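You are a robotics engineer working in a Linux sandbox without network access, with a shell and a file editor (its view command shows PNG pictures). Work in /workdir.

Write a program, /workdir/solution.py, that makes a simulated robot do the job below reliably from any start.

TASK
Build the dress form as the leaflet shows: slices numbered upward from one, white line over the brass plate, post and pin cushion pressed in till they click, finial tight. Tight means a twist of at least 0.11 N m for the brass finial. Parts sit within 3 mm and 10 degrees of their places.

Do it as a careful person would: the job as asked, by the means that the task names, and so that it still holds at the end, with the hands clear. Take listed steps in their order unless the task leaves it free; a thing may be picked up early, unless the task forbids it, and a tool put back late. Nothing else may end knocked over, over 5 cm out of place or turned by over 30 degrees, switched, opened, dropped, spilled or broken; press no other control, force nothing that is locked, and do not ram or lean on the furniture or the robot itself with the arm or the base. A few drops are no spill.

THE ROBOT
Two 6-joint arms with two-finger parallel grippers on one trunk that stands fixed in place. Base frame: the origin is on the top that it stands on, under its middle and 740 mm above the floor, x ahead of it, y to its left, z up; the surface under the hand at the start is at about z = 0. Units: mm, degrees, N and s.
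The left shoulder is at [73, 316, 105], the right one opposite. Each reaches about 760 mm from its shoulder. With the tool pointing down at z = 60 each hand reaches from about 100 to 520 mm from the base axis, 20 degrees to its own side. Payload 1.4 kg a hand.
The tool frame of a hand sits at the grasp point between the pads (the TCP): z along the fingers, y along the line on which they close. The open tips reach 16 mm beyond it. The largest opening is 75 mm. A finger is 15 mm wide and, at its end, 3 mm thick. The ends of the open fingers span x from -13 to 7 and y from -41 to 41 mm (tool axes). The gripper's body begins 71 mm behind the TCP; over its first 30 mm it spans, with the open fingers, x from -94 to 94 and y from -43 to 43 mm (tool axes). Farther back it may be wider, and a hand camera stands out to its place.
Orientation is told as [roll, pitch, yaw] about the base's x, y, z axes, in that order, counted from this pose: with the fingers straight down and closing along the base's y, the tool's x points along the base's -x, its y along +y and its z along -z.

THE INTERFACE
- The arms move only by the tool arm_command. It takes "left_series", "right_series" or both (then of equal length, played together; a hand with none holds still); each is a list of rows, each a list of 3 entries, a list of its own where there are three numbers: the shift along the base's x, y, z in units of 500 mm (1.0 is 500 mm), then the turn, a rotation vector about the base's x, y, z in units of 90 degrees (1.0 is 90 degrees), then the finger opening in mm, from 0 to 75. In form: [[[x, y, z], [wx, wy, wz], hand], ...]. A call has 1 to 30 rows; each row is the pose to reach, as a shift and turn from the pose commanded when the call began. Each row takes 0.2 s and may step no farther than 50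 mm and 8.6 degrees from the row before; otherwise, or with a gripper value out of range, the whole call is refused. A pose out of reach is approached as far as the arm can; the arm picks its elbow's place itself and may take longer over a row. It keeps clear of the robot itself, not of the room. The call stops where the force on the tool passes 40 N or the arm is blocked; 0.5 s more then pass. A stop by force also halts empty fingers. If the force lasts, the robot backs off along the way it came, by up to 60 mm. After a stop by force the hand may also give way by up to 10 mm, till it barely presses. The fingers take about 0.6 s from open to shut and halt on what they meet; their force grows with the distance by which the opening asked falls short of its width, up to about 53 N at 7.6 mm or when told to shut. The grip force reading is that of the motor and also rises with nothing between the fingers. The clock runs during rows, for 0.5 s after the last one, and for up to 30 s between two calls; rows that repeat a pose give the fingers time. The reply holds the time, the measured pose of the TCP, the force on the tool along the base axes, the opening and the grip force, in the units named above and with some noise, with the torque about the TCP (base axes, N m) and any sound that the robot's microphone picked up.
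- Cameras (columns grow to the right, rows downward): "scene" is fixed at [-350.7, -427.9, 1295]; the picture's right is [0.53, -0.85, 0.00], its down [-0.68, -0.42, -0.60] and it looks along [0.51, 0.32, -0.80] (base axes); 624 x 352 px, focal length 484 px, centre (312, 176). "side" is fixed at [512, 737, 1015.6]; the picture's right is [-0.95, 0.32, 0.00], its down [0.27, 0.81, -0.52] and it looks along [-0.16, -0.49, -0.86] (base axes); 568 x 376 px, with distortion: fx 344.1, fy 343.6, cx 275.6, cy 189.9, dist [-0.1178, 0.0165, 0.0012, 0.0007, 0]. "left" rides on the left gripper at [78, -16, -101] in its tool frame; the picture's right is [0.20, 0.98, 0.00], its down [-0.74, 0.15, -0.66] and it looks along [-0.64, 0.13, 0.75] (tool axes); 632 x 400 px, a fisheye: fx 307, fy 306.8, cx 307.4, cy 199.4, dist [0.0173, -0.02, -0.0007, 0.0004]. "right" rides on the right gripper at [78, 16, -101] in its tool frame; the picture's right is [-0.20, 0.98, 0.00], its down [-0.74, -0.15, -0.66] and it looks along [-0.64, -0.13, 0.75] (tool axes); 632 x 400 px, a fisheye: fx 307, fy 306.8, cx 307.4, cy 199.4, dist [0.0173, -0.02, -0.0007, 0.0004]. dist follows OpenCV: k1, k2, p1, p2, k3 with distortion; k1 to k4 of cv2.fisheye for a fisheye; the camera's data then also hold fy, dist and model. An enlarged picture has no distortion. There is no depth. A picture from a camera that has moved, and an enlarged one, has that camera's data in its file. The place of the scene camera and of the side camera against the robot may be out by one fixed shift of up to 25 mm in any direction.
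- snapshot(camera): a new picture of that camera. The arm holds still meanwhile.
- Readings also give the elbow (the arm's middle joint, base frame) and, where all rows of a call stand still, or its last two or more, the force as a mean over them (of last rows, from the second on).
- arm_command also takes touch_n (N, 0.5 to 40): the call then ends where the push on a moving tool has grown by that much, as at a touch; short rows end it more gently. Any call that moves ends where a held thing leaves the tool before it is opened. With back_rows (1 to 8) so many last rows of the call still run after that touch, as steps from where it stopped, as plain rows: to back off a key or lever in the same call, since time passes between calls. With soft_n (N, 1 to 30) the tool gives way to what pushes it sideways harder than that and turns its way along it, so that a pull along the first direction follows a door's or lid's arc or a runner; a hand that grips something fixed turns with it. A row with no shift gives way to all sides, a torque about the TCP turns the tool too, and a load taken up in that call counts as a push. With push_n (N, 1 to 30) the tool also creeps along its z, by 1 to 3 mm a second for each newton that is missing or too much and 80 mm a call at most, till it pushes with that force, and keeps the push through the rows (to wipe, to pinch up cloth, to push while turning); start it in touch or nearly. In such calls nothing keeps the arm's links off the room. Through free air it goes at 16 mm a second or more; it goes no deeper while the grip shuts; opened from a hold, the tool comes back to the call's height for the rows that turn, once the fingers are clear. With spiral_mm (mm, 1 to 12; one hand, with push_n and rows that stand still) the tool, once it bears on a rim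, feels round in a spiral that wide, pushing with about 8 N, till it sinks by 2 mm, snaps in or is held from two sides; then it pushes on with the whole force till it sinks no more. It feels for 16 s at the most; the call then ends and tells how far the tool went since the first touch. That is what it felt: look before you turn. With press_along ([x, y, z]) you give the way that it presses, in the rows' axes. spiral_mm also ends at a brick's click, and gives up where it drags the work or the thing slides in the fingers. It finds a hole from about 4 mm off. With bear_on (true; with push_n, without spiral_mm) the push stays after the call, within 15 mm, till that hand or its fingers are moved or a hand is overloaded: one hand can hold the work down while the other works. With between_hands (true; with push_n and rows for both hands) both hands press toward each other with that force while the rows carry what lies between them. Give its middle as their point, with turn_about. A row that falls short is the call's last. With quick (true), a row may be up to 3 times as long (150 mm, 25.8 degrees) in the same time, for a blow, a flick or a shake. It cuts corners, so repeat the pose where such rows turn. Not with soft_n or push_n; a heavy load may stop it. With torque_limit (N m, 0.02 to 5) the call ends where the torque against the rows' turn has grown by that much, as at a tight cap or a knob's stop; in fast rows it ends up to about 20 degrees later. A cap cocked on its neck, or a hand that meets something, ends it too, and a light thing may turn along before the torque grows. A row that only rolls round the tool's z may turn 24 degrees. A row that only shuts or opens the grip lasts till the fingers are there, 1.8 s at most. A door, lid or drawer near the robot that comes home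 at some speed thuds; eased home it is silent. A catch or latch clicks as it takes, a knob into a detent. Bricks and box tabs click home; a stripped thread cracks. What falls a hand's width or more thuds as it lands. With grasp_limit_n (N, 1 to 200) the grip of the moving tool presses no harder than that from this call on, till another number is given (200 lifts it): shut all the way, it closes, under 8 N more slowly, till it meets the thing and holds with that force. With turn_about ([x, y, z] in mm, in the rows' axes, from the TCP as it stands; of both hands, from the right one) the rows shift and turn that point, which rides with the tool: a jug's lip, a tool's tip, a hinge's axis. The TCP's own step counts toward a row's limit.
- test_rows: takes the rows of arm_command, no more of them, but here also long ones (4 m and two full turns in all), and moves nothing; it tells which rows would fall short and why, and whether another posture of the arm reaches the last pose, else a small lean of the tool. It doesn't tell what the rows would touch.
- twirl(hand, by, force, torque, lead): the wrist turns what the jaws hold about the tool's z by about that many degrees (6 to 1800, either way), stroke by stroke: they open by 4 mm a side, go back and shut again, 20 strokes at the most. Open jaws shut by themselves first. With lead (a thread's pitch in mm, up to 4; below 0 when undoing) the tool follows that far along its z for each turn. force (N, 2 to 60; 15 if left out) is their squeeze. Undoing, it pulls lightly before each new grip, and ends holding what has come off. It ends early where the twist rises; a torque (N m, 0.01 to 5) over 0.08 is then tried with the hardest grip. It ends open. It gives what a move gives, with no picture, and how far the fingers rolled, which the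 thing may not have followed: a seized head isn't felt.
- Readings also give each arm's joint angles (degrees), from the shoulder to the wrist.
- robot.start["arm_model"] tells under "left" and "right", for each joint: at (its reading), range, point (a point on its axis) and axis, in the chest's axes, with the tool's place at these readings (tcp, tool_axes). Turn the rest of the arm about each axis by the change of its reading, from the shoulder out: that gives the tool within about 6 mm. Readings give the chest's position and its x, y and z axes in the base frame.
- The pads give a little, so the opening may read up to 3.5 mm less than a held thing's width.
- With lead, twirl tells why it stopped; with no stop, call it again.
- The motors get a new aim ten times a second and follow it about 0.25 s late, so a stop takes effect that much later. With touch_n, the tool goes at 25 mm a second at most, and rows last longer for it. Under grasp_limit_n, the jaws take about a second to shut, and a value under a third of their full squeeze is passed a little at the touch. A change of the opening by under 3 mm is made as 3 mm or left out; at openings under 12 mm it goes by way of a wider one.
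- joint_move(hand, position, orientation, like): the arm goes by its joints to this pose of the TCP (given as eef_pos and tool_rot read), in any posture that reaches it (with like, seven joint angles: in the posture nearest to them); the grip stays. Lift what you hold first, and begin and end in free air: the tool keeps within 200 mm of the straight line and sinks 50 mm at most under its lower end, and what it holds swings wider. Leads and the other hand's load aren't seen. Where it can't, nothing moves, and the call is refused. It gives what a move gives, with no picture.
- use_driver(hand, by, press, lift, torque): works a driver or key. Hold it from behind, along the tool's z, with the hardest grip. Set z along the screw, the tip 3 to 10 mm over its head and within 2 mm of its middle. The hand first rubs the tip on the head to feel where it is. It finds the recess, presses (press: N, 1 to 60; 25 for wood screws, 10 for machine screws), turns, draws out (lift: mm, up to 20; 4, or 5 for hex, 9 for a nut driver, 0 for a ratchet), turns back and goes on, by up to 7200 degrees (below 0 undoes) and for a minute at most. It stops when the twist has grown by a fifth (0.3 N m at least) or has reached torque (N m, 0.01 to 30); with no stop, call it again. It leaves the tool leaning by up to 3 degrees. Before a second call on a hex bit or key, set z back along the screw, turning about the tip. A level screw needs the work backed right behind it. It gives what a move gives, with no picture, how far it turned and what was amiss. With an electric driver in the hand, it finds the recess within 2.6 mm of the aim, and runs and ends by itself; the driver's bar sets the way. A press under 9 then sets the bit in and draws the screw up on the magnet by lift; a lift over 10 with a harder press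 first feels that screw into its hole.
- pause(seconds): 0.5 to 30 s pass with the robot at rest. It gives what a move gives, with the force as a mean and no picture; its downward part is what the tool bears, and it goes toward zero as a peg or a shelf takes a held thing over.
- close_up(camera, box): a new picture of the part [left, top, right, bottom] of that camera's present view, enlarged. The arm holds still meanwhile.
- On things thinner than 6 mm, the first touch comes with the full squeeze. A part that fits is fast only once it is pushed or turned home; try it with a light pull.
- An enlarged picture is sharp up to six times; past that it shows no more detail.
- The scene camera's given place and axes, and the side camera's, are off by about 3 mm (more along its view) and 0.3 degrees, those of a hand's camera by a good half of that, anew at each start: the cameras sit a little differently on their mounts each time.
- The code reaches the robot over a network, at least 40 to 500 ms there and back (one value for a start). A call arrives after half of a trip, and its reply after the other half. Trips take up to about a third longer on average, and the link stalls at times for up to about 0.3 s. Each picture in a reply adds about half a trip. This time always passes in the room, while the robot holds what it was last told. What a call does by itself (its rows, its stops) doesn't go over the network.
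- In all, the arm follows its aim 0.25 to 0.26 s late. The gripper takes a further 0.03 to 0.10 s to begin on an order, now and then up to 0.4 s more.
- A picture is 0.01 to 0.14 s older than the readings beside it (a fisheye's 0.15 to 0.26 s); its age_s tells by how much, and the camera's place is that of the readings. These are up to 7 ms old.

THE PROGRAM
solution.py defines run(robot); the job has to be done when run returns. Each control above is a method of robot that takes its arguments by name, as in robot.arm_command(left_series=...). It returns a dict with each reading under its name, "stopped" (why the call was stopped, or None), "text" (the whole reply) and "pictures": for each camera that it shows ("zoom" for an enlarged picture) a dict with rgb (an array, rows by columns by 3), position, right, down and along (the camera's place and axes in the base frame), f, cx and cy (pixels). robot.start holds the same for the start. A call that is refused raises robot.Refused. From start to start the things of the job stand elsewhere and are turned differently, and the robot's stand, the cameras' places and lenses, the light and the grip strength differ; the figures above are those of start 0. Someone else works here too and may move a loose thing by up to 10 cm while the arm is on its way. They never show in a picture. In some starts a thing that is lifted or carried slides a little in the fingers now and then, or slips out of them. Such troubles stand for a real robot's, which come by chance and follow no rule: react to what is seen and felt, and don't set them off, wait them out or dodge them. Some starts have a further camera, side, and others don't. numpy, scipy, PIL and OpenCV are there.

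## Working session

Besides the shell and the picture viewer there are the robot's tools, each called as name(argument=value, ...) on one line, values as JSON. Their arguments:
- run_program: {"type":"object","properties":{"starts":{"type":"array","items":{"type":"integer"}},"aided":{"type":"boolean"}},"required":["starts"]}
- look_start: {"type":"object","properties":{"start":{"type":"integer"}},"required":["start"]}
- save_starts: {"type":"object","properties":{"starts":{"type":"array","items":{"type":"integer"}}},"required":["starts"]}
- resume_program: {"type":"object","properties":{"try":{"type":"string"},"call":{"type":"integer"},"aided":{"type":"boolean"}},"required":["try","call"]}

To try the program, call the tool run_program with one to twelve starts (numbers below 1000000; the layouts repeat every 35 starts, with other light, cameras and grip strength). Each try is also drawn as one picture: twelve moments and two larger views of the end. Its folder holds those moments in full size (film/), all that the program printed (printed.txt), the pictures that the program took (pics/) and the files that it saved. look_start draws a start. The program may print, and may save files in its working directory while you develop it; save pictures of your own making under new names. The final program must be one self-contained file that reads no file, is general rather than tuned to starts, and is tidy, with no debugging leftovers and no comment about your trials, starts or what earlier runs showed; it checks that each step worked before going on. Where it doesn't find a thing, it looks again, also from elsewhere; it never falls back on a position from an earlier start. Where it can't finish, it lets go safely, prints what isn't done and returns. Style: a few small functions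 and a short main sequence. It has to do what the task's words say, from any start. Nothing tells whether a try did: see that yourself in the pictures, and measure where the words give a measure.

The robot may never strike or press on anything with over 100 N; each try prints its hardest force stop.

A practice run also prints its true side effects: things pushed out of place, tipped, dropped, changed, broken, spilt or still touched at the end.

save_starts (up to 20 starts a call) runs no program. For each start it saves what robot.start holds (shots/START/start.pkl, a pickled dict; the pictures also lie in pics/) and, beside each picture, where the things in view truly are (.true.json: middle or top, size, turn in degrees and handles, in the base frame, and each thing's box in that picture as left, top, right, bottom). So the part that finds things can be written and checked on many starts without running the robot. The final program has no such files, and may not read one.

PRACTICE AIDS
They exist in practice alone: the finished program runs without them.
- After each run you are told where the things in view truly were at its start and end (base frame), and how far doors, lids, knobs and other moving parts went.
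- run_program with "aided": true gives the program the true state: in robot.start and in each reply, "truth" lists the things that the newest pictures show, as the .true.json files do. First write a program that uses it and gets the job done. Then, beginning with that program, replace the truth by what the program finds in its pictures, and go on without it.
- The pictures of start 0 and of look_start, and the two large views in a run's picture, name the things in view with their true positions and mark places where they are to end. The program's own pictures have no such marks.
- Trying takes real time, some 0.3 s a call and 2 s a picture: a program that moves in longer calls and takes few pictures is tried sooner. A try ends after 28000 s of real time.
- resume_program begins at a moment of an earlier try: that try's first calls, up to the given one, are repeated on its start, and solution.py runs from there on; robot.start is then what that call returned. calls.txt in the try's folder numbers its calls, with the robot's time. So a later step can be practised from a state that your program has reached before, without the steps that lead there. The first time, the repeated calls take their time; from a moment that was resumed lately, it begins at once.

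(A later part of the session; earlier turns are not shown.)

resume_program(try="016_start0", call=966)

```text
start 0: the program ran to its end; ended at 1505 s after 164 calls; force stops 0; side effects: none; picture: runs/019_start0/film.png
truly, at the start (base frame, mm): brass collar middle [584.0, 397.0, 5.0], turned -152.0 degrees; turned stem middle [600.0, -292.0, 15.0], turned 14.0 degrees; blue body slice middle [243.0, -68.0, 15.0], turned 54.0 degrees; pink body slice middle [332.0, 273.0, 15.0], turned -9.0 degrees; yellow body slice middle [367.0, -18.0, 15.0], turned 0.0 degrees; green body slice middle [367.0, 396.0, 15.0], turned 0.0 degrees; blue body slice middle [433.0, 593.0, 7.0], turned -63.0 degrees; pink body slice middle [508.0, -137.0, 15.0], turned 161.0 degrees; yellow body slice middle [136.0, 63.0, 7.0], turned 14.0 degrees; green body slice middle [367.0, 495.0, 15.0], turned 180.0 degrees; blue body slice middle [367.0, -120.0, 15.0], turned 0.0 degrees; pink body slice middle [142.0, 191.0, 7.0], turned -175.0 degrees; yellow body slice middle [262.0, -210.0, 15.0], turned 180.0 degrees; green body slice middle [463.0, 122.0, 7.0], turned 22.0 degrees; linen neck middle [324.0, -270.0, 14.0], turned 30.0 degrees; neck ring middle [457.0, 344.0, 12.0], turned -170.0 degrees
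truly, at the end (base frame, mm): blue body slice middle [329.0, 147.0, 77.0], turned -41.0 degrees; pink body slice middle [329.0, 147.0, 90.0], turned -41.0 degrees; yellow body slice middle [329.0, 147.0, 103.0], turned -41.0 degrees; green body slice middle [329.0, 146.0, 116.0], turned -42.0 degrees; blue body slice middle [328.0, 145.0, 129.0], turned -41.0 degrees; pink body slice middle [327.0, 144.0, 142.0], turned -41.0 degrees; yellow body slice middle [327.0, 144.0, 155.0], turned -41.0 degrees; green body slice middle [325.0, 141.0, 168.0], turned -41.0 degrees; blue body slice middle [325.0, 142.0, 181.0], turned -42.0 degrees; pink body slice middle [142.0, 191.0, 7.0], turned -175.0 degrees; yellow body slice middle [296.0, -235.0, 15.0], turned -117.0 degrees; green body slice middle [463.0, 122.0, 7.0], turned 22.0 degrees; linen neck middle [324.0, -270.0, 14.0], turned 30.0 degrees; neck ring middle [457.0, 344.0, 12.0], turned -170.0 degrees; square post middle [328.0, 145.0, 137.0], turned -41.0 degrees; brass finial middle [467.0, -205.0, 23.0], turned -90.0 degrees
```

```bash
cd /workdir; grep -E "^(TRIAL|!!)" runs/019_start0/trace.txt | cut -c1-260
```

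```text
TRIAL friction grip 5 motor 7.4 gap 9.9: 1/0.7/0.2 2/1.9/0.2 3/4.9/0.3 4/4.2/0.5 5/2.4/0.5 6/3.7/0.8 7/5.3/0.9 8/5.6/1.7 9/4.2/7.1
TRIAL friction grip 10 motor 29.4 gap 9.4: 2/2.6/0.4 4/4.8/0.5 6/5.3/0.6 8/6.7/0.9 10/8.7/1.1 12/12.7/1.3 14/11.7/1.6 16/14.9/2.8 18/15.4/4.9 20/17.9/5.3 22/18.3/7.0
TRIAL friction grip 20 motor 30.0 gap 9.6: 4/4.1/0.3 8/7.6/0.4 12/10.1/0.9 16/14.3/1.6 20/16.7/4.8 24/18.5/7.3
!! call 1026 t=1316.6 [] stopped in row 3 (right hand): the held thing left the tool; the commanded pose is now the measured one
TRIAL slice 11 tilt -0 force 30 deeper 2 look 0.81: dz -2.1 F0 2.0 | rise 2.0 F 3.0 gap 42.6 motor 29.4 | gap 0.0 turn [ -9.7   8.7 -11.8] shift [ 0.8  6.4 -2.7] | gap 0.0 turn [ -9.7   8.8 -11.8] shift [ 0.8  6.4 -3. ]
!! call 1046 t=1357.7 [] stopped in row 3 (right hand): the held thing left the tool; the commanded pose is now the measured one
TRIAL slice 11 tilt -15 force 30 deeper 2 look 0.80: dz -1.8 F0 0.2 | rise 2.4 F 4.3 gap 42.2 motor 27.0 | gap 0.0 turn [ 0.4 10.1 -8.8] shift [-0.4  4.5 -0.4] | gap 0.0 turn [ 9.5 18.1 -6.1] shift [1.  4.2 1.9]
TRIAL slice 11 tilt 30 force 30 deeper 2 look 0.30: dz 4.4 F0 16.7 | rise -7.6 F 4.4 gap 0.0 motor 6.5 | gap 0.0 turn [12.  -4.4 14.7] shift [-1.6 -1.2  6.2] | gap 0.0 turn [ 9.9 -9.9  9.8] shift [-2.5  2.8  5.1]
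TRIAL slice 11 tilt 40 force 30 deeper 2 look 0.29: dz 2.6 F0 8.0 | rise -6.5 F 1.2 gap 0.0 motor 8.4 LOST the slice 11 is not in the fingers as it should be
TRIAL slice 11 tilt 40 force 200 deeper 2 look 0.29: dz 0.3 F0 4.8 | rise -4.7 F 1.0 gap 0.0 motor 38.0 LOST the slice 11 is not in the fingers as it should be
TRIAL slice 11 tilt -0 force 200 deeper 6 look 0.27: dz 1.2 F0 9.5 | rise -6.3 F 3.9 gap 0.0 motor 39.4 LOST the slice 11 is not in the fingers as it should be
TRIAL slice 11 tilt 15 force 200 deeper 0 look 0.28: dz -2.6 F0 -0.1 | rise 0.1 F 0.0 gap 0.0 motor 40.6 LOST the slice 11 is not in the fingers as it should be
```

```bash
cd /workdir && ls && wc -l src/*.py dev/*.py *.py
```

```text
__pycache__
ba.py
build.py
data
dev
devlib.py
fitm.py
kin.py
lib.py
meas.py
meas2.py
meas3.py
meas4.py
meas5.py
meas6.py
mock.py
mont.py
pics
runs
sfm.py
shots
solution.py
src
start0
t1.py
t2.py
t3.py
t4.py
t5.py
t6.py
t7.py
t_cov.py
t_survey.py
truth.py
v
   175 src/a_geom.py
   103 src/b_pic.py
   314 src/c_arm.py
   132 src/d_cal.py
   206 src/e_fit.py
   116 src/f_things.py
    57 src/g_bench.py
   183 src/i_handle.py
   276 src/j_job.py
    38 dev/close.py
    51 dev/e1.py
     9 dev/e2.py
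    85 dev/e3.py
    28 dev/probe.py
    11 dev/resume0.py
    13 dev/survey.py
    97 dev/trace.py
    23 dev/w0.py
    30 ba.py
     6 build.py
    81 devlib.py
    39 fitm.py
    68 kin.py
  1562 lib.py
    48 meas.py
    26 meas2.py
    32 meas3.py
    14 meas4.py
    32 meas5.py
    12 meas6.py
    48 mock.py
    12 mont.py
    48 sfm.py
  1769 solution.py
    26 t1.py
    22 t2.py
    34 t3.py
     9 t4.py
     7 t5.py
    10 t6.py
    12 t7.py
    36 t_cov.py
    12 t_survey.py
     9 truth.py
  5921 total
```

```bash
cd /workdir && cat src/a_geom.py src/b_pic.py src/c_arm.py
```

```text
"""Builds the dress form with the two arms and their hand cameras.

Lengths are in mm, angles in degrees, poses are 4 x 4 matrices in the base frame.
"""
import copy
import itertools
from dataclasses import dataclass, field

import cv2
import numpy as np
from scipy import ndimage
from scipy.linalg import block_diag
from scipy.spatial import cKDTree
from scipy.spatial.transform import Rotation

UP = np.array([0.0, 0.0, 1.0])
DOWN = np.diag([-1.0, 1.0, -1.0])


class Failed(Exception):
    """A step did not work."""


# ---------------------------------------------------------------- geometry

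def rot(vector):
    return Rotation.from_rotvec(np.array(vector, float), degrees=True).as_matrix()


def rotvec(matrix):
    return Rotation.from_matrix(matrix[..., :3, :3]).as_rotvec(degrees=True)


def frame(axes=np.eye(3), at=(0, 0, 0)):
    axes, at = np.asarray(axes, float), np.asarray(at, float)
    pose = np.zeros(np.broadcast_shapes(axes.shape[:-2], at.shape[:-1]) + (4, 4))
    pose[..., :3, :3], pose[..., :3, 3], pose[..., 3, 3] = axes, at, 1
    return pose


def inv(pose):
    return np.linalg.inv(pose)


def apply(pose, points):
    return np.asarray(points, float) @ np.swapaxes(pose[..., :3, :3], -1, -2) + (
        pose[..., None, :3, 3] if pose.ndim > 2 else pose[:3, 3])


def shifted(pose, by):
    return frame(at=by) @ pose


def turned(pose, vector, about):
    return frame(rot(vector), about) @ frame(at=-np.asarray(about, float)) @ pose


def norm(v):
    return np.linalg.norm(v, axis=-1)


def unit(v):
    return v / (norm(v)[..., None] + 1e-12)


def wrap(angle, period=360):
    return (angle + period / 2) % period - period / 2


def heading(v):
    return np.degrees(np.arctan2(v[..., 1], v[..., 0]))


def toward(angle):
    a = np.radians(angle)
    return np.stack([np.cos(a), np.sin(a), 0 * a], -1)


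def lean(pose):
    return np.degrees(np.arccos(np.clip(pose[2, 2], -1, 1)))


def apart(a, b):
    """Distance and angle between poses."""
    cosine = ((a[..., :3, :3] * b[..., :3, :3]).sum((-1, -2)) - 1) / 2
    return norm(a[..., :3, 3] - b[..., :3, 3]), np.degrees(np.arccos(np.clip(cosine, -1, 1)))


def flat(at, yaw=0.0):
    return frame(rot(UP * yaw), at)


def tool(at, azimuth, tilt=0.0, spin=0.0):
    """Hand pose whose fingers lean from straight down toward the azimuth; the camera trails them."""
    return frame(rot(UP * azimuth) @ rot([0, -tilt, 0]) @ rot(UP * spin) @ DOWN, at)


def between(a, b, step=20.0, turn=6.0):
    """Poses along the straight way from a (left out) to b."""
    distance, angle = apart(a, b)
    count = int(max(distance / step, angle / turn)) + 1
    part = np.arange(1, count + 1)[:, None] / count
    return frame(rot(part * rotvec(b @ inv(a))) @ a[:3, :3], a[:3, 3] + part * (b[:3, 3] - a[:3, 3]))


def filled(corners, step):
    """Points spread over a box-like solid given by its 2 x 2 x 2 corners."""
    grid = np.array(corners, float)
    for axis in range(3):
        low, high = np.take(grid, [0], axis), np.take(grid, [1], axis)
        count = int(norm(high - low).max() / step) + 2
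        grid = np.concatenate([low + (high - low) * t for t in np.linspace(0, 1, count)], axis)
    skin = np.ones(grid.shape[:3], bool)
    skin[1:-1, 1:-1, 1:-1] = False
    return grid[skin]


def box(xs, ys, zs):
    return np.array([[[(x, y, z) for z in zs] for y in ys] for x in xs], float)


# ---------------------------------------------------------------- the arm's build

SHOULDER = np.array([20.0, 0.0, 105.0])
UPPER_ARM, FOREARM, FOREARM_BEND, WRIST_LINK = 264.0, 252.2, 13.76, 74.0
WRIST_TO_TCP = np.array([44.0, 0.0, 166.3])
JOINT_LOW = np.array([-140.0, -88, 16, -88, -88, -118])
JOINT_HIGH = np.array([140.0, 118, 175, 88, 88, 118])
JOINT_STIFFNESS = np.radians([80.0, 80, 80, 10, 10, 10])
FINGER_SECTIONS = [(16, -9, 7, 3), (6, -14, 7, 5), (-20, -36, 8, 12), (-48, -66, 10, 19),
                   (-62, -94, 11, 23), (-78, -94, 11, 23)]


def links(q, foot):
    """Shoulder, elbow, forearm end, wrist and tool pose for joint angles q."""
    q = np.asarray(q, float)
    swing = frame(rot(q[..., :1] * UP), foot)

    def pitched(angle):
        return frame(rot(angle[..., None] * [0, 1, 0]))

    shoulder = swing @ frame(at=SHOULDER) @ pitched(q[..., 1])
    elbow = shoulder @ frame(at=UP * UPPER_ARM) @ pitched(q[..., 2] - FOREARM_BEND)
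    end = elbow @ frame(at=UP * FOREARM) @ pitched(q[..., 3] + FOREARM_BEND - 180)
    wrist = end @ frame(at=-UP * WRIST_LINK) @ frame(rot(q[..., 4:5] * [1, 0, 0]))
    hand = wrist @ frame(rot(q[..., 5:6] * UP) @ DOWN) @ frame(at=WRIST_TO_TCP)
    return shoulder, elbow, end, wrist, hand


def solve_joints(pose, foot):
    """Joint angles for a tool pose; nan where it is out of reach."""
    wrist = pose[..., :3, 3] - pose[..., :3, :3] @ WRIST_TO_TCP - foot
    yaw = heading(wrist)
    m = rot(-yaw[..., None] * UP) @ pose[..., :3, :3] @ DOWN
    pitch = np.arctan2(m[..., 0, 2], m[..., 2, 2])
    out = norm(wrist[..., :2]) + WRIST_LINK * np.sin(pitch) - SHOULDER[0]
    high = wrist[..., 2] + WRIST_LINK * np.cos(pitch) - SHOULDER[2]
    cosine = (out ** 2 + high ** 2 - UPPER_ARM ** 2 - FOREARM ** 2) / (2 * UPPER_ARM * FOREARM)
    bend = np.arccos(np.where(np.abs(cosine) <= 1, cosine, np.nan))
    lift = np.arctan2(out, high) - np.arctan2(FOREARM * np.sin(bend), UPPER_ARM + FOREARM * np.cos(bend))
    bend = bend + np.radians(FOREARM_BEND)
    rest = [lift, bend, np.pi + pitch - lift - bend, np.arcsin(np.clip(-m[..., 1, 2], -1, 1)),
            np.arctan2(m[..., 1, 0], m[..., 1, 1])]
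    return np.stack([yaw, *np.degrees(rest)], -1)


def finger_solids(gap):
    """Convex pieces of both fingers, in the tool frame."""
    return [np.array([[[(x, side * (gap / 2 + y), z) for y in (0, thick)] for x in (back, front)]
                      for z, back, front, thick in pair])
            for side in (-1, 1) for pair in zip(FINGER_SECTIONS, FINGER_SECTIONS[1:])]


PALM = box((-94, 12), (-45, 45), (-95, -71))
MOTOR = box((-85, -12), (-31, 31), (-195, -95))


# ---------------------------------------------------------------- pictures

class Picture:
    """A picture of a hand camera with its lens and its calibrated pose."""

    def __init__(self, data, hand, joints, mount, gap):
        self.rgb = np.asarray(data["rgb"])
        self.hand, self.joints, self.gap = hand, joints, gap
        self.centre = np.array([data["cx"], data["cy"]]) - 0.5
        self.focal = np.array([data["f"], data.get("fy", data["f"])])
        self.lens = data["dist"] if data.get("model") == "fisheye" else None
        axes = Rotation.from_matrix(np.transpose([data["right"], data["down"], data["along"]]))
        self.read_pose = frame(axes.as_matrix(), data["position"])
        self.pose, self.mount = self.read_pose, mount
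        self._free, self._smoothed = None, {}

    @property
    def eye(self):
        return self.pose[:3, 3]

    def bend(self, angle):
        return 1 + np.polyval([*self.lens[::-1], 0], angle ** 2)

    def pixels(self, local):
        if self.lens is None:
            plane = local[..., :2] / np.maximum(local[..., 2:], 1e-3)
        else:
            angle = np.minimum(np.arctan2(norm(local[..., :2]), local[..., 2]), 1.5)
            plane = unit(local[..., :2]) * (angle * self.bend(angle))[..., None]
        return np.clip(plane * self.focal + self.centre, -9000, 9000)

    def project(self, points):
        return self.pixels(apply(inv(self.pose), points))

    def rays(self, pixels):
        """Directions in the camera's own axes."""
        plane = (np.asarray(pixels, float) - self.centre) / self.focal
        if self.lens is None:
            return unit(np.concatenate([plane, np.ones_like(plane[..., :1])], -1))
        angle = radius = norm(plane)
        for _ in range(6):
            angle = radius / self.bend(angle)
        return np.concatenate([unit(plane) * np.sin(angle)[..., None], np.cos(angle)[..., None]], -1)

    def cover(self, solids, margin=1.5):
        """Mask of the pixels within a margin (mm) of convex solids, each given by points on it."""
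        mask = np.zeros(self.rgb.shape[:2], np.uint8)
        distance = max([norm(solid - self.eye).mean() for solid in solids[:1]] + [100])
        for solid in solids:
            cv2.fillConvexPoly(mask, cv2.convexHull(self.project(solid).astype(np.int32)), 1)
        return cv2.distanceTransform(1 - mask, cv2.DIST_L2, 3) <= margin * self.focal[0] / distance

    @property
    def free(self):
        """Mask of the pixels that show neither the gripper nor the lens's rim."""
        if self._free is None:
            hand = self.pose @ inv(self.mount)
            self._free = ~self.cover([apply(hand, filled(solid, 15)) for solid in finger_solids(self.gap) + [PALM + 5 * UP]])
            if self.lens is not None:
                grid = np.indices(self._free.shape)[::-1].transpose(1, 2, 0)
                self._free &= norm(grid - self.centre) < self.focal[0]
            self._free[[0, 1, -2, -1]] = self._free[:, [0, 1, -2, -1]] = False
        return self._free

    def without(self, solids, margin=1.5):
        """A copy in which these solids hide what is behind them."""
        other = copy.copy(self)
        other._free = self.free & ~self.cover(solids, margin)
        return other

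    def shows(self, pixels):
        height, width = self.free.shape
        u, v = np.moveaxis(np.rint(pixels).astype(int), -1, 0)
        return self.free[np.clip(v, 0, height - 1), np.clip(u, 0, width - 1)]

    def colours(self, pixels, image=None):
        """Colours at an array of pixels."""
        image = self.rgb if image is None else image
        where = np.asarray(pixels, np.float32)
        rows = where if where.ndim == 3 else where.reshape(-1, 1, 2)
        found = cv2.remap(image, rows, None, cv2.INTER_LINEAR, borderMode=cv2.BORDER_REPLICATE)
        return found.reshape(where.shape[:-1] + image.shape[2:]).astype(np.float32)

    def smoothed(self, pixels):
        """The picture on a logarithmic scale, blurred for sampling it in steps of so many pixels."""
        level = int(np.clip(round(np.log2(pixels)), 0, 4))
        if level not in self._smoothed:
            self._smoothed[level] = np.log(cv2.GaussianBlur(self.rgb.astype(np.float32), None, 0.6 * 2 ** level) + 25)
        return self._smoothed[level]

    def lines(self, pixels):
        """Edges, widened to about so many pixels, as the cosine and sine of twice their direction."""
        level = int(np.clip(round(np.log2(pixels)), 0, 4))
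        if -level - 1 not in self._smoothed:
            image = self.smoothed(2 ** level / 2)
            across, down = (cv2.Sobel(image, cv2.CV_32F, *order, scale=max(1, 2 ** level / 2) / 4) for order in ((1, 0), (0, 1)))
            power = (across ** 2 + down ** 2).sum(2)
            field = np.dstack([(down ** 2 - across ** 2).sum(2), -2 * (across * down).sum(2)])
            field /= (0.5 * power + cv2.GaussianBlur(power, None, 1.5 * 2 ** level) + 0.06 ** 2)[..., None]
            self._smoothed[-level - 1] = cv2.GaussianBlur(field, None, 0.6 * 2 ** level)
        return self._smoothed[-level - 1] * self.free[..., None]


# ---------------------------------------------------------------- one arm

OFFSET, SAG, MOUNT_TURN, MOUNT_SHIFT, FOOT_SHIFT = slice(0, 6), 6, slice(7, 10), slice(10, 13), slice(13, 16)
ERROR_SPREAD = np.array([1.5, 1.5, 1.5, 4, 4, 4, 0.3, 0.2, 0.2, 0.2, 1.5, 1.5, 2.0, 6, 4, 4])


class Arm:
    """One arm: its readings, its calibration and its elementary moves.

    Poses going in and out are true poses; the calibration turns them into readings and back.
    """

    def __init__(self, robot, name):
        self.robot, self.name, self.reply = robot, name, robot.start
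        self.foot = np.array([*robot.start["arm_model"][name]["point"][0][:2], 0.0])
        self.side = np.sign(self.foot[1])
        self.errors = np.zeros(len(ERROR_SPREAD))
        self.aim, self.gap, self.load, self.held = self.reading, 75.0, None, None
        self.fisheye = Picture(robot.start["pictures"][name], name, None, None, self.gap)
        self.given_mount = inv(self.reading) @ self.fisheye.read_pose
        self.sounds = ""

    def value(self, key):
        return np.array(self.reply[f"{self.name}_{key}"], float)

    @property
    def reading(self):
        axes = Rotation.from_euler("xyz", self.value("tool_rot"), degrees=True).as_matrix()
        return frame(axes @ DOWN, self.value("eef_pos"))

    @property
    def clicked(self):
        return "snap" in self.sounds or "click" in self.sounds

    def read_joints(self, reading):
        return solve_joints(reading, self.foot)

    @property
    def joints(self):
        yaw, lift, _, bend, pitch, swing, spin = self.value("joint angles")
        q = self.read_joints(self.reading)
        told = np.array([-self.side * yaw, lift, bend, pitch, self.side * (swing - 90), self.side * spin])
        return q if np.abs(q - told).max() < 1 else told

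    def slack(self, q, errors=None):
        """True joint angles less the read ones."""
        errors = self.errors if errors is None else errors
        reach = np.sin(np.radians(q[..., 1])) + 0.6 * np.sin(np.radians(q[..., 1] + q[..., 2] - FOREARM_BEND))
        return errors[OFFSET] + errors[SAG] * reach[..., None] * np.eye(6)[1]

    def true_pose(self, q, errors=None):
        errors = self.errors if errors is None else errors
        return links(q + self.slack(q, errors), self.foot + errors[FOOT_SHIFT])[-1]

    def mount(self, errors=None):
        errors = self.errors if errors is None else errors
        return self.given_mount @ frame(rot(errors[MOUNT_TURN]), errors[MOUNT_SHIFT])

    @property
    def pose(self):
        return self.true_pose(self.joints)

    def joints_for(self, pose, margin=2.0):
        """Joint readings at which the tool truly has this pose; nan where there are none."""
        q = solve_joints(pose, self.foot + self.errors[FOOT_SHIFT])
        q = q - self.slack(q)
        inside = np.all((q > JOINT_LOW + margin) & (q < JOINT_HIGH - margin), -1)
        return np.where(inside[..., None], q, np.nan)

    def reaches(self, poses, margin=2.0):
        return bool(np.isfinite(self.joints_for(np.asarray(poses), margin)).all())

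    def play(self, joints, rest=0, **options):
        """Commands a series of joint readings, as far as there are any. Returns why it was stopped, or None."""
        within = np.logical_and.accumulate(np.isfinite(joints).all(1))
        poses = list(links(joints[within], self.foot)[-1]) if within.any() else []
        return self.command(poses + poses[-1:] * rest, **options) or (None if within.all() else "out of reach")

    def command(self, readings, **options):
        while len(readings):
            size = 1
            while size < min(30, len(readings)) and apart(readings[size], self.aim)[1] < 150:
                size += 1
            part, readings = np.array(readings[:size]), readings[size:]
            rows = [[((pose[:3, 3] - self.aim[:3, 3]) / 500).tolist(),
                     (rotvec(pose @ inv(self.aim)) / 90).tolist(), float(self.gap)] for pose in part]
            self.reply = self.robot.arm_command(**{f"{self.name}_series": rows}, **options)
            self.sounds += " ".join(line for line in self.reply["text"].splitlines() if line.startswith("heard"))
            stopped = self.reply["stopped"] or ("out of reach" if "out of reach" in self.reply["text"] else None)
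            if stopped:
                self.aim = self.reading
                return stopped
            self.aim = part[-1]
        return None

    @property
    def goal(self):
        """The true pose that was last commanded."""
        pose = self.true_pose(self.read_joints(self.aim))
        return pose if np.isfinite(pose).all() else self.pose

    def follow(self, poses, rest=0, **options):
        return self.play(self.joints_for(np.array(poses), margin=-1), rest, **options)

    def line(self, pose, step=15.0, rest=0, **options):
        """Moves straight to a pose."""
        return self.follow(between(self.goal, pose, step), rest, **options)

    def settle(self, pose, within=0.7, tries=6):
        """Comes to rest at a nearby pose in free air, making up for the joints' friction."""
        for _ in range(tries):
            distance, angle = apart(self.pose, pose)
            if distance < within and angle < within:
                break
            self.aim = self.reading
            self.line(pose, rest=1)
        self.aim = self.reading

    def grip(self, gap, force=200):
        self.gap = gap
        self.command([self.aim] * 2, grasp_limit_n=force)
        return float(self.value("finger_gap"))

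    def press(self, origin, force):
        """Sets the soft joints off from a posture so that the tool pushes down with a force and nothing else."""
        slopes = (links(origin + 0.01 * np.eye(6), self.foot)[-1][:, 2, 3] - links(origin, self.foot)[-1][2, 3]) / 0.01
        goal = origin - force * slopes * np.degrees(1e-3) / JOINT_STIFFNESS
        return self.play(joint_steps(self.read_joints(self.aim), goal, 1.0), rest=1)

    def place_camera(self, picture):
        read = links(picture.joints, self.foot)[-1]
        picture.pose = self.true_pose(picture.joints) @ self.mount() @ inv(read @ self.given_mount) @ picture.read_pose
        picture.mount = inv(self.true_pose(picture.joints)) @ picture.pose
        return picture

    def picture(self, data):
        return self.place_camera(Picture(data, self.name, self.joints, None, float(self.value("finger_gap"))))

    def snapshot(self):
        return self.picture(self.robot.snapshot(camera=self.name)["pictures"][self.name])

    def close_up(self, point, radius):
        """An enlarged picture of what lies within a radius of a point."""
        local = apply(inv(self.pose @ self.mount()), point)
        height, width = self.fisheye.rgb.shape[:2]
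        half = np.clip(self.fisheye.focal[0] * radius / norm(local), 53, 150)
        u, v = np.clip(self.fisheye.pixels(local), half, [width - half, height - half])
        corners = [int(u - half), int(v - half), int(u + half), int(v + half)]
        return self.picture(self.robot.close_up(camera=self.name, box=corners)["pictures"]["zoom"])

    def hand_solids(self, gap):
        """The hand's convex pieces, in the tool frame."""
        camera = apply(self.mount(), box((-12, 12), (-12, 12), (-24, 0)))
        stalk = np.array([box((-20, -10), (-5, 5), (-140, -130))[0], (camera[:, :, 0] + camera.mean((0, 1, 2))) / 2])
        return finger_solids(gap) + [PALM, MOTOR, camera, stalk]

    def hand_points(self, gap):
        """Points on the hand, in the tool frame."""
        return np.concatenate([filled(solid, 15 if solid is MOTOR else 9) for solid in self.hand_solids(gap)])

    def body(self, q, hand):
        """Points on the arm and on the hand for rows of joint readings, and whether the hand spares its own arm."""
        shoulder, elbow, end, wrist, pose = links(q + self.slack(q), self.foot + self.errors[FOOT_SHIFT])
        hand = apply(pose, hand)
        beside = apply(inv(shoulder), hand)
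        beside[..., 2] -= np.clip(beside[..., 2], 0, UPPER_ARM)
        post = hand - self.foot - UP * np.clip(hand[..., 2:], 0, SHOULDER[2])
        points = [apply(shoulder, UPPER_POINTS), apply(elbow, FORE_POINTS), apply(end, WRIST_POINTS), hand]
        return np.concatenate(points, -2), np.minimum(norm(beside), norm(post)).min(-1) > 55


UPPER_POINTS = filled(box((-32, 32), (-32, 32), (90, 300)), 22)
FORE_POINTS = filled(box((-55, 45), (-32, 32), (0, 280)), 22)
WRIST_POINTS = filled(box((-30, 85), (-32, 32), (-105, 0)), 22)


# ---------------------------------------------------------------- free space

class Ground:
    """Heights of everything on the table, on a grid; the arms keep above it."""

    CELL, CORNER, SHAPE = 2.0, np.array([-120.0, -900.0]), (480, 1050)
    PLACES = np.moveaxis(np.indices(SHAPE), 0, -1) * CELL + CORNER

    def __init__(self, heights=None):
        self.heights = np.zeros(self.SHAPE, np.float32) if heights is None else heights.astype(np.float32)

    @classmethod
    def cells(cls, points):
        index = np.rint((np.asarray(points)[..., :2] - cls.CORNER) / cls.CELL).astype(int)
        return np.clip(index[..., 0], 0, cls.SHAPE[0] - 1), np.clip(index[..., 1], 0, cls.SHAPE[1] - 1)

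    def at(self, points):
        return self.heights[self.cells(points)]

    def with_solid(self, points):
        """The ground with the outline of these points raised to the highest of them."""
        heights, mask = self.heights.copy(), np.zeros(self.SHAPE, np.uint8)
        cv2.fillConvexPoly(mask, cv2.convexHull(np.stack(self.cells(points)[::-1], -1).astype(np.int32)), 1)
        heights[mask > 0] = np.maximum(heights[mask > 0], np.max(np.asarray(points)[:, 2]))
        return Ground(heights)

    def with_points(self, points, radius):
        heights = np.zeros(self.SHAPE, np.float32)
        np.maximum.at(heights, self.cells(points), points[:, 2])
        return Ground(np.maximum(self.heights, Ground(heights).grown(radius).heights))

    def grown(self, radius):
        size = 2 * int(round(radius / self.CELL)) + 1
        return Ground(cv2.dilate(self.heights, cv2.getStructuringElement(cv2.MORPH_ELLIPSE, (size, size))))


class Room:
    """Tells how far an arm stays from the floor it may graze and from the things it has to avoid."""

    MARGINS = np.array([1.5, 4, 8, 14, 22])

    def __init__(self, arm, floor, things):
        self.arm, self.floor = arm, floor
        grown = np.array([things.grown(margin).heights for margin in self.MARGINS])
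        self.tops = np.where(grown > 0, grown + self.MARGINS[:, None, None], -99).astype(np.float32)

    def margins(self, q, hand):
        """Room above the floor and around things, for rows of joint readings; negative where there is none."""
        points, spared = self.arm.body(q, hand)
        rows, columns = Ground.cells(points)
        free = (points[..., 2] > self.tops[:, rows, columns]).all(-1) & spared
        return (points[..., 2] - self.floor.heights[rows, columns]).min(-1), np.where(free.T, self.MARGINS, -1).max(-1)

    def margin(self, poses, gap):
        """Room around things for poses of the hand; negative where a pose is barred."""
        q = self.arm.joints_for(np.reshape(poses, (-1, 4, 4)))
        result, hand = np.full(len(q), -1.0), self.arm.hand_points(gap)
        inside = np.flatnonzero(np.isfinite(q[:, 0]))
        for part in np.split(inside, range(100, len(inside), 100)) if len(inside) else []:
            above, around = self.margins(q[part], hand)
            result[part] = np.where(above > -3, around, -1)
        return result.reshape(np.shape(poses)[:-2])


def joint_steps(a, b, size):
    count = int(np.max(np.abs(b - a) * [1.5, 1.3, 1.2, 0.8, 0.7, 0.6]) / size) + 1
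    return a + (b - a) * np.arange(1, count + 1)[:, None] / count


def find_path(start, goal, is_free, rng):
    """Waypoints in joint space between two free postures, by two trees that grow together; or None."""
    def passes(a, b):
        return is_free(joint_steps(a, b, 2.0)).all()

    low = np.minimum(np.minimum(start, goal) - 10, [start[0] - 20, -70, 50, 20, -30, -60])
    high = np.maximum(np.maximum(start, goal) + 10, [start[0] + 20, 30, 150, 84, 30, 60])
    low, high = np.maximum(low, JOINT_LOW + 3), np.minimum(high, JOINT_HIGH - 3)
    trees = [[[start]], [[goal]]]
    path = [start, goal] if passes(start, goal) else None
    for turn in range(1500):
        if path:
            break
        grow, meet = trees[turn % 2], trees[1 - turn % 2]
        wish = rng.uniform(low, high)
        branch = min(grow, key=lambda way: norm(way[-1] - wish))
        step = branch[-1] + (wish - branch[-1]) * min(1, rng.uniform(10, 60) / norm(wish - branch[-1]))
        if passes(branch[-1], step):
            grow.append(branch + [step])
            other = min(meet, key=lambda way: norm(way[-1] - step))
            if passes(step, other[-1]):
                path = (grow[-1] + other[::-1])[::-1 if turn % 2 else 1]
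    for _ in range(30 if path and len(path) > 2 else 0):
        fine = [start] + [q for a, b in zip(path, path[1:]) for q in joint_steps(a, b, 12.0)]
        i, j = sorted(rng.choice(len(fine), 2, replace=False))
        if passes(fine[i], fine[j]):
            path = fine[:i + 1] + fine[j:]
    return path


def row_steps(path, foot):
    """Cuts a joint path into evenly long rows that the arm accepts."""
    fine = np.concatenate([path[:1]] + [joint_steps(a, b, 0.4) for a, b in zip(path, path[1:])])
    poses = links(fine, foot)[-1]
    distance, angle = apart(poses[1:], poses[:-1])
    progress = np.concatenate([[0], np.cumsum(np.maximum(distance / 36, angle / 6.8))])
    count = int(progress[-1]) + 1
    marks = np.concatenate([[0.4], np.arange(1, count), [count - 0.4, count]]) * progress[-1] / count
    return fine[np.minimum(np.searchsorted(progress, marks), len(fine) - 1)]


def travel(room, goal):
    """Moves the room's arm, with what it holds, through free air to a pose."""
    arm = room.arm
    ends = np.array([arm.joints, arm.joints_for(goal)])
    if not np.isfinite(ends).all():
        raise Failed(f"a pose is out of the {arm.name} arm's reach")
    hand, places = arm.hand_points(max(arm.gap, float(arm.value("finger_gap")))), arm.true_pose(ends)
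    hand = np.concatenate([hand, apply(arm.held, arm.load.solid)]) if arm.load else hand
    at_ends = np.minimum(*room.margins(ends, hand))
    if at_ends[1] < 0:
        raise Failed(f"no room for the {arm.name} arm")

    def is_free(q):
        distance, angle = apart(arm.true_pose(q)[:, None], places)
        needed = (at_ends - 3 + (distance + 2 * angle) / 6).min(1)
        return np.minimum(*room.margins(q, hand)) >= np.minimum(needed, most)

    for most in (22, 8):
        path = find_path(*ends, is_free, np.random.default_rng(0))
        if path:
            arm.aim = arm.reading
            stopped = arm.play(row_steps(np.array(path), arm.foot), rest=2)
            if stopped:
                raise Failed(f"the {arm.name} arm was stopped on its way: {stopped}")
            return
    raise Failed(f"no free way for the {arm.name} arm")
```

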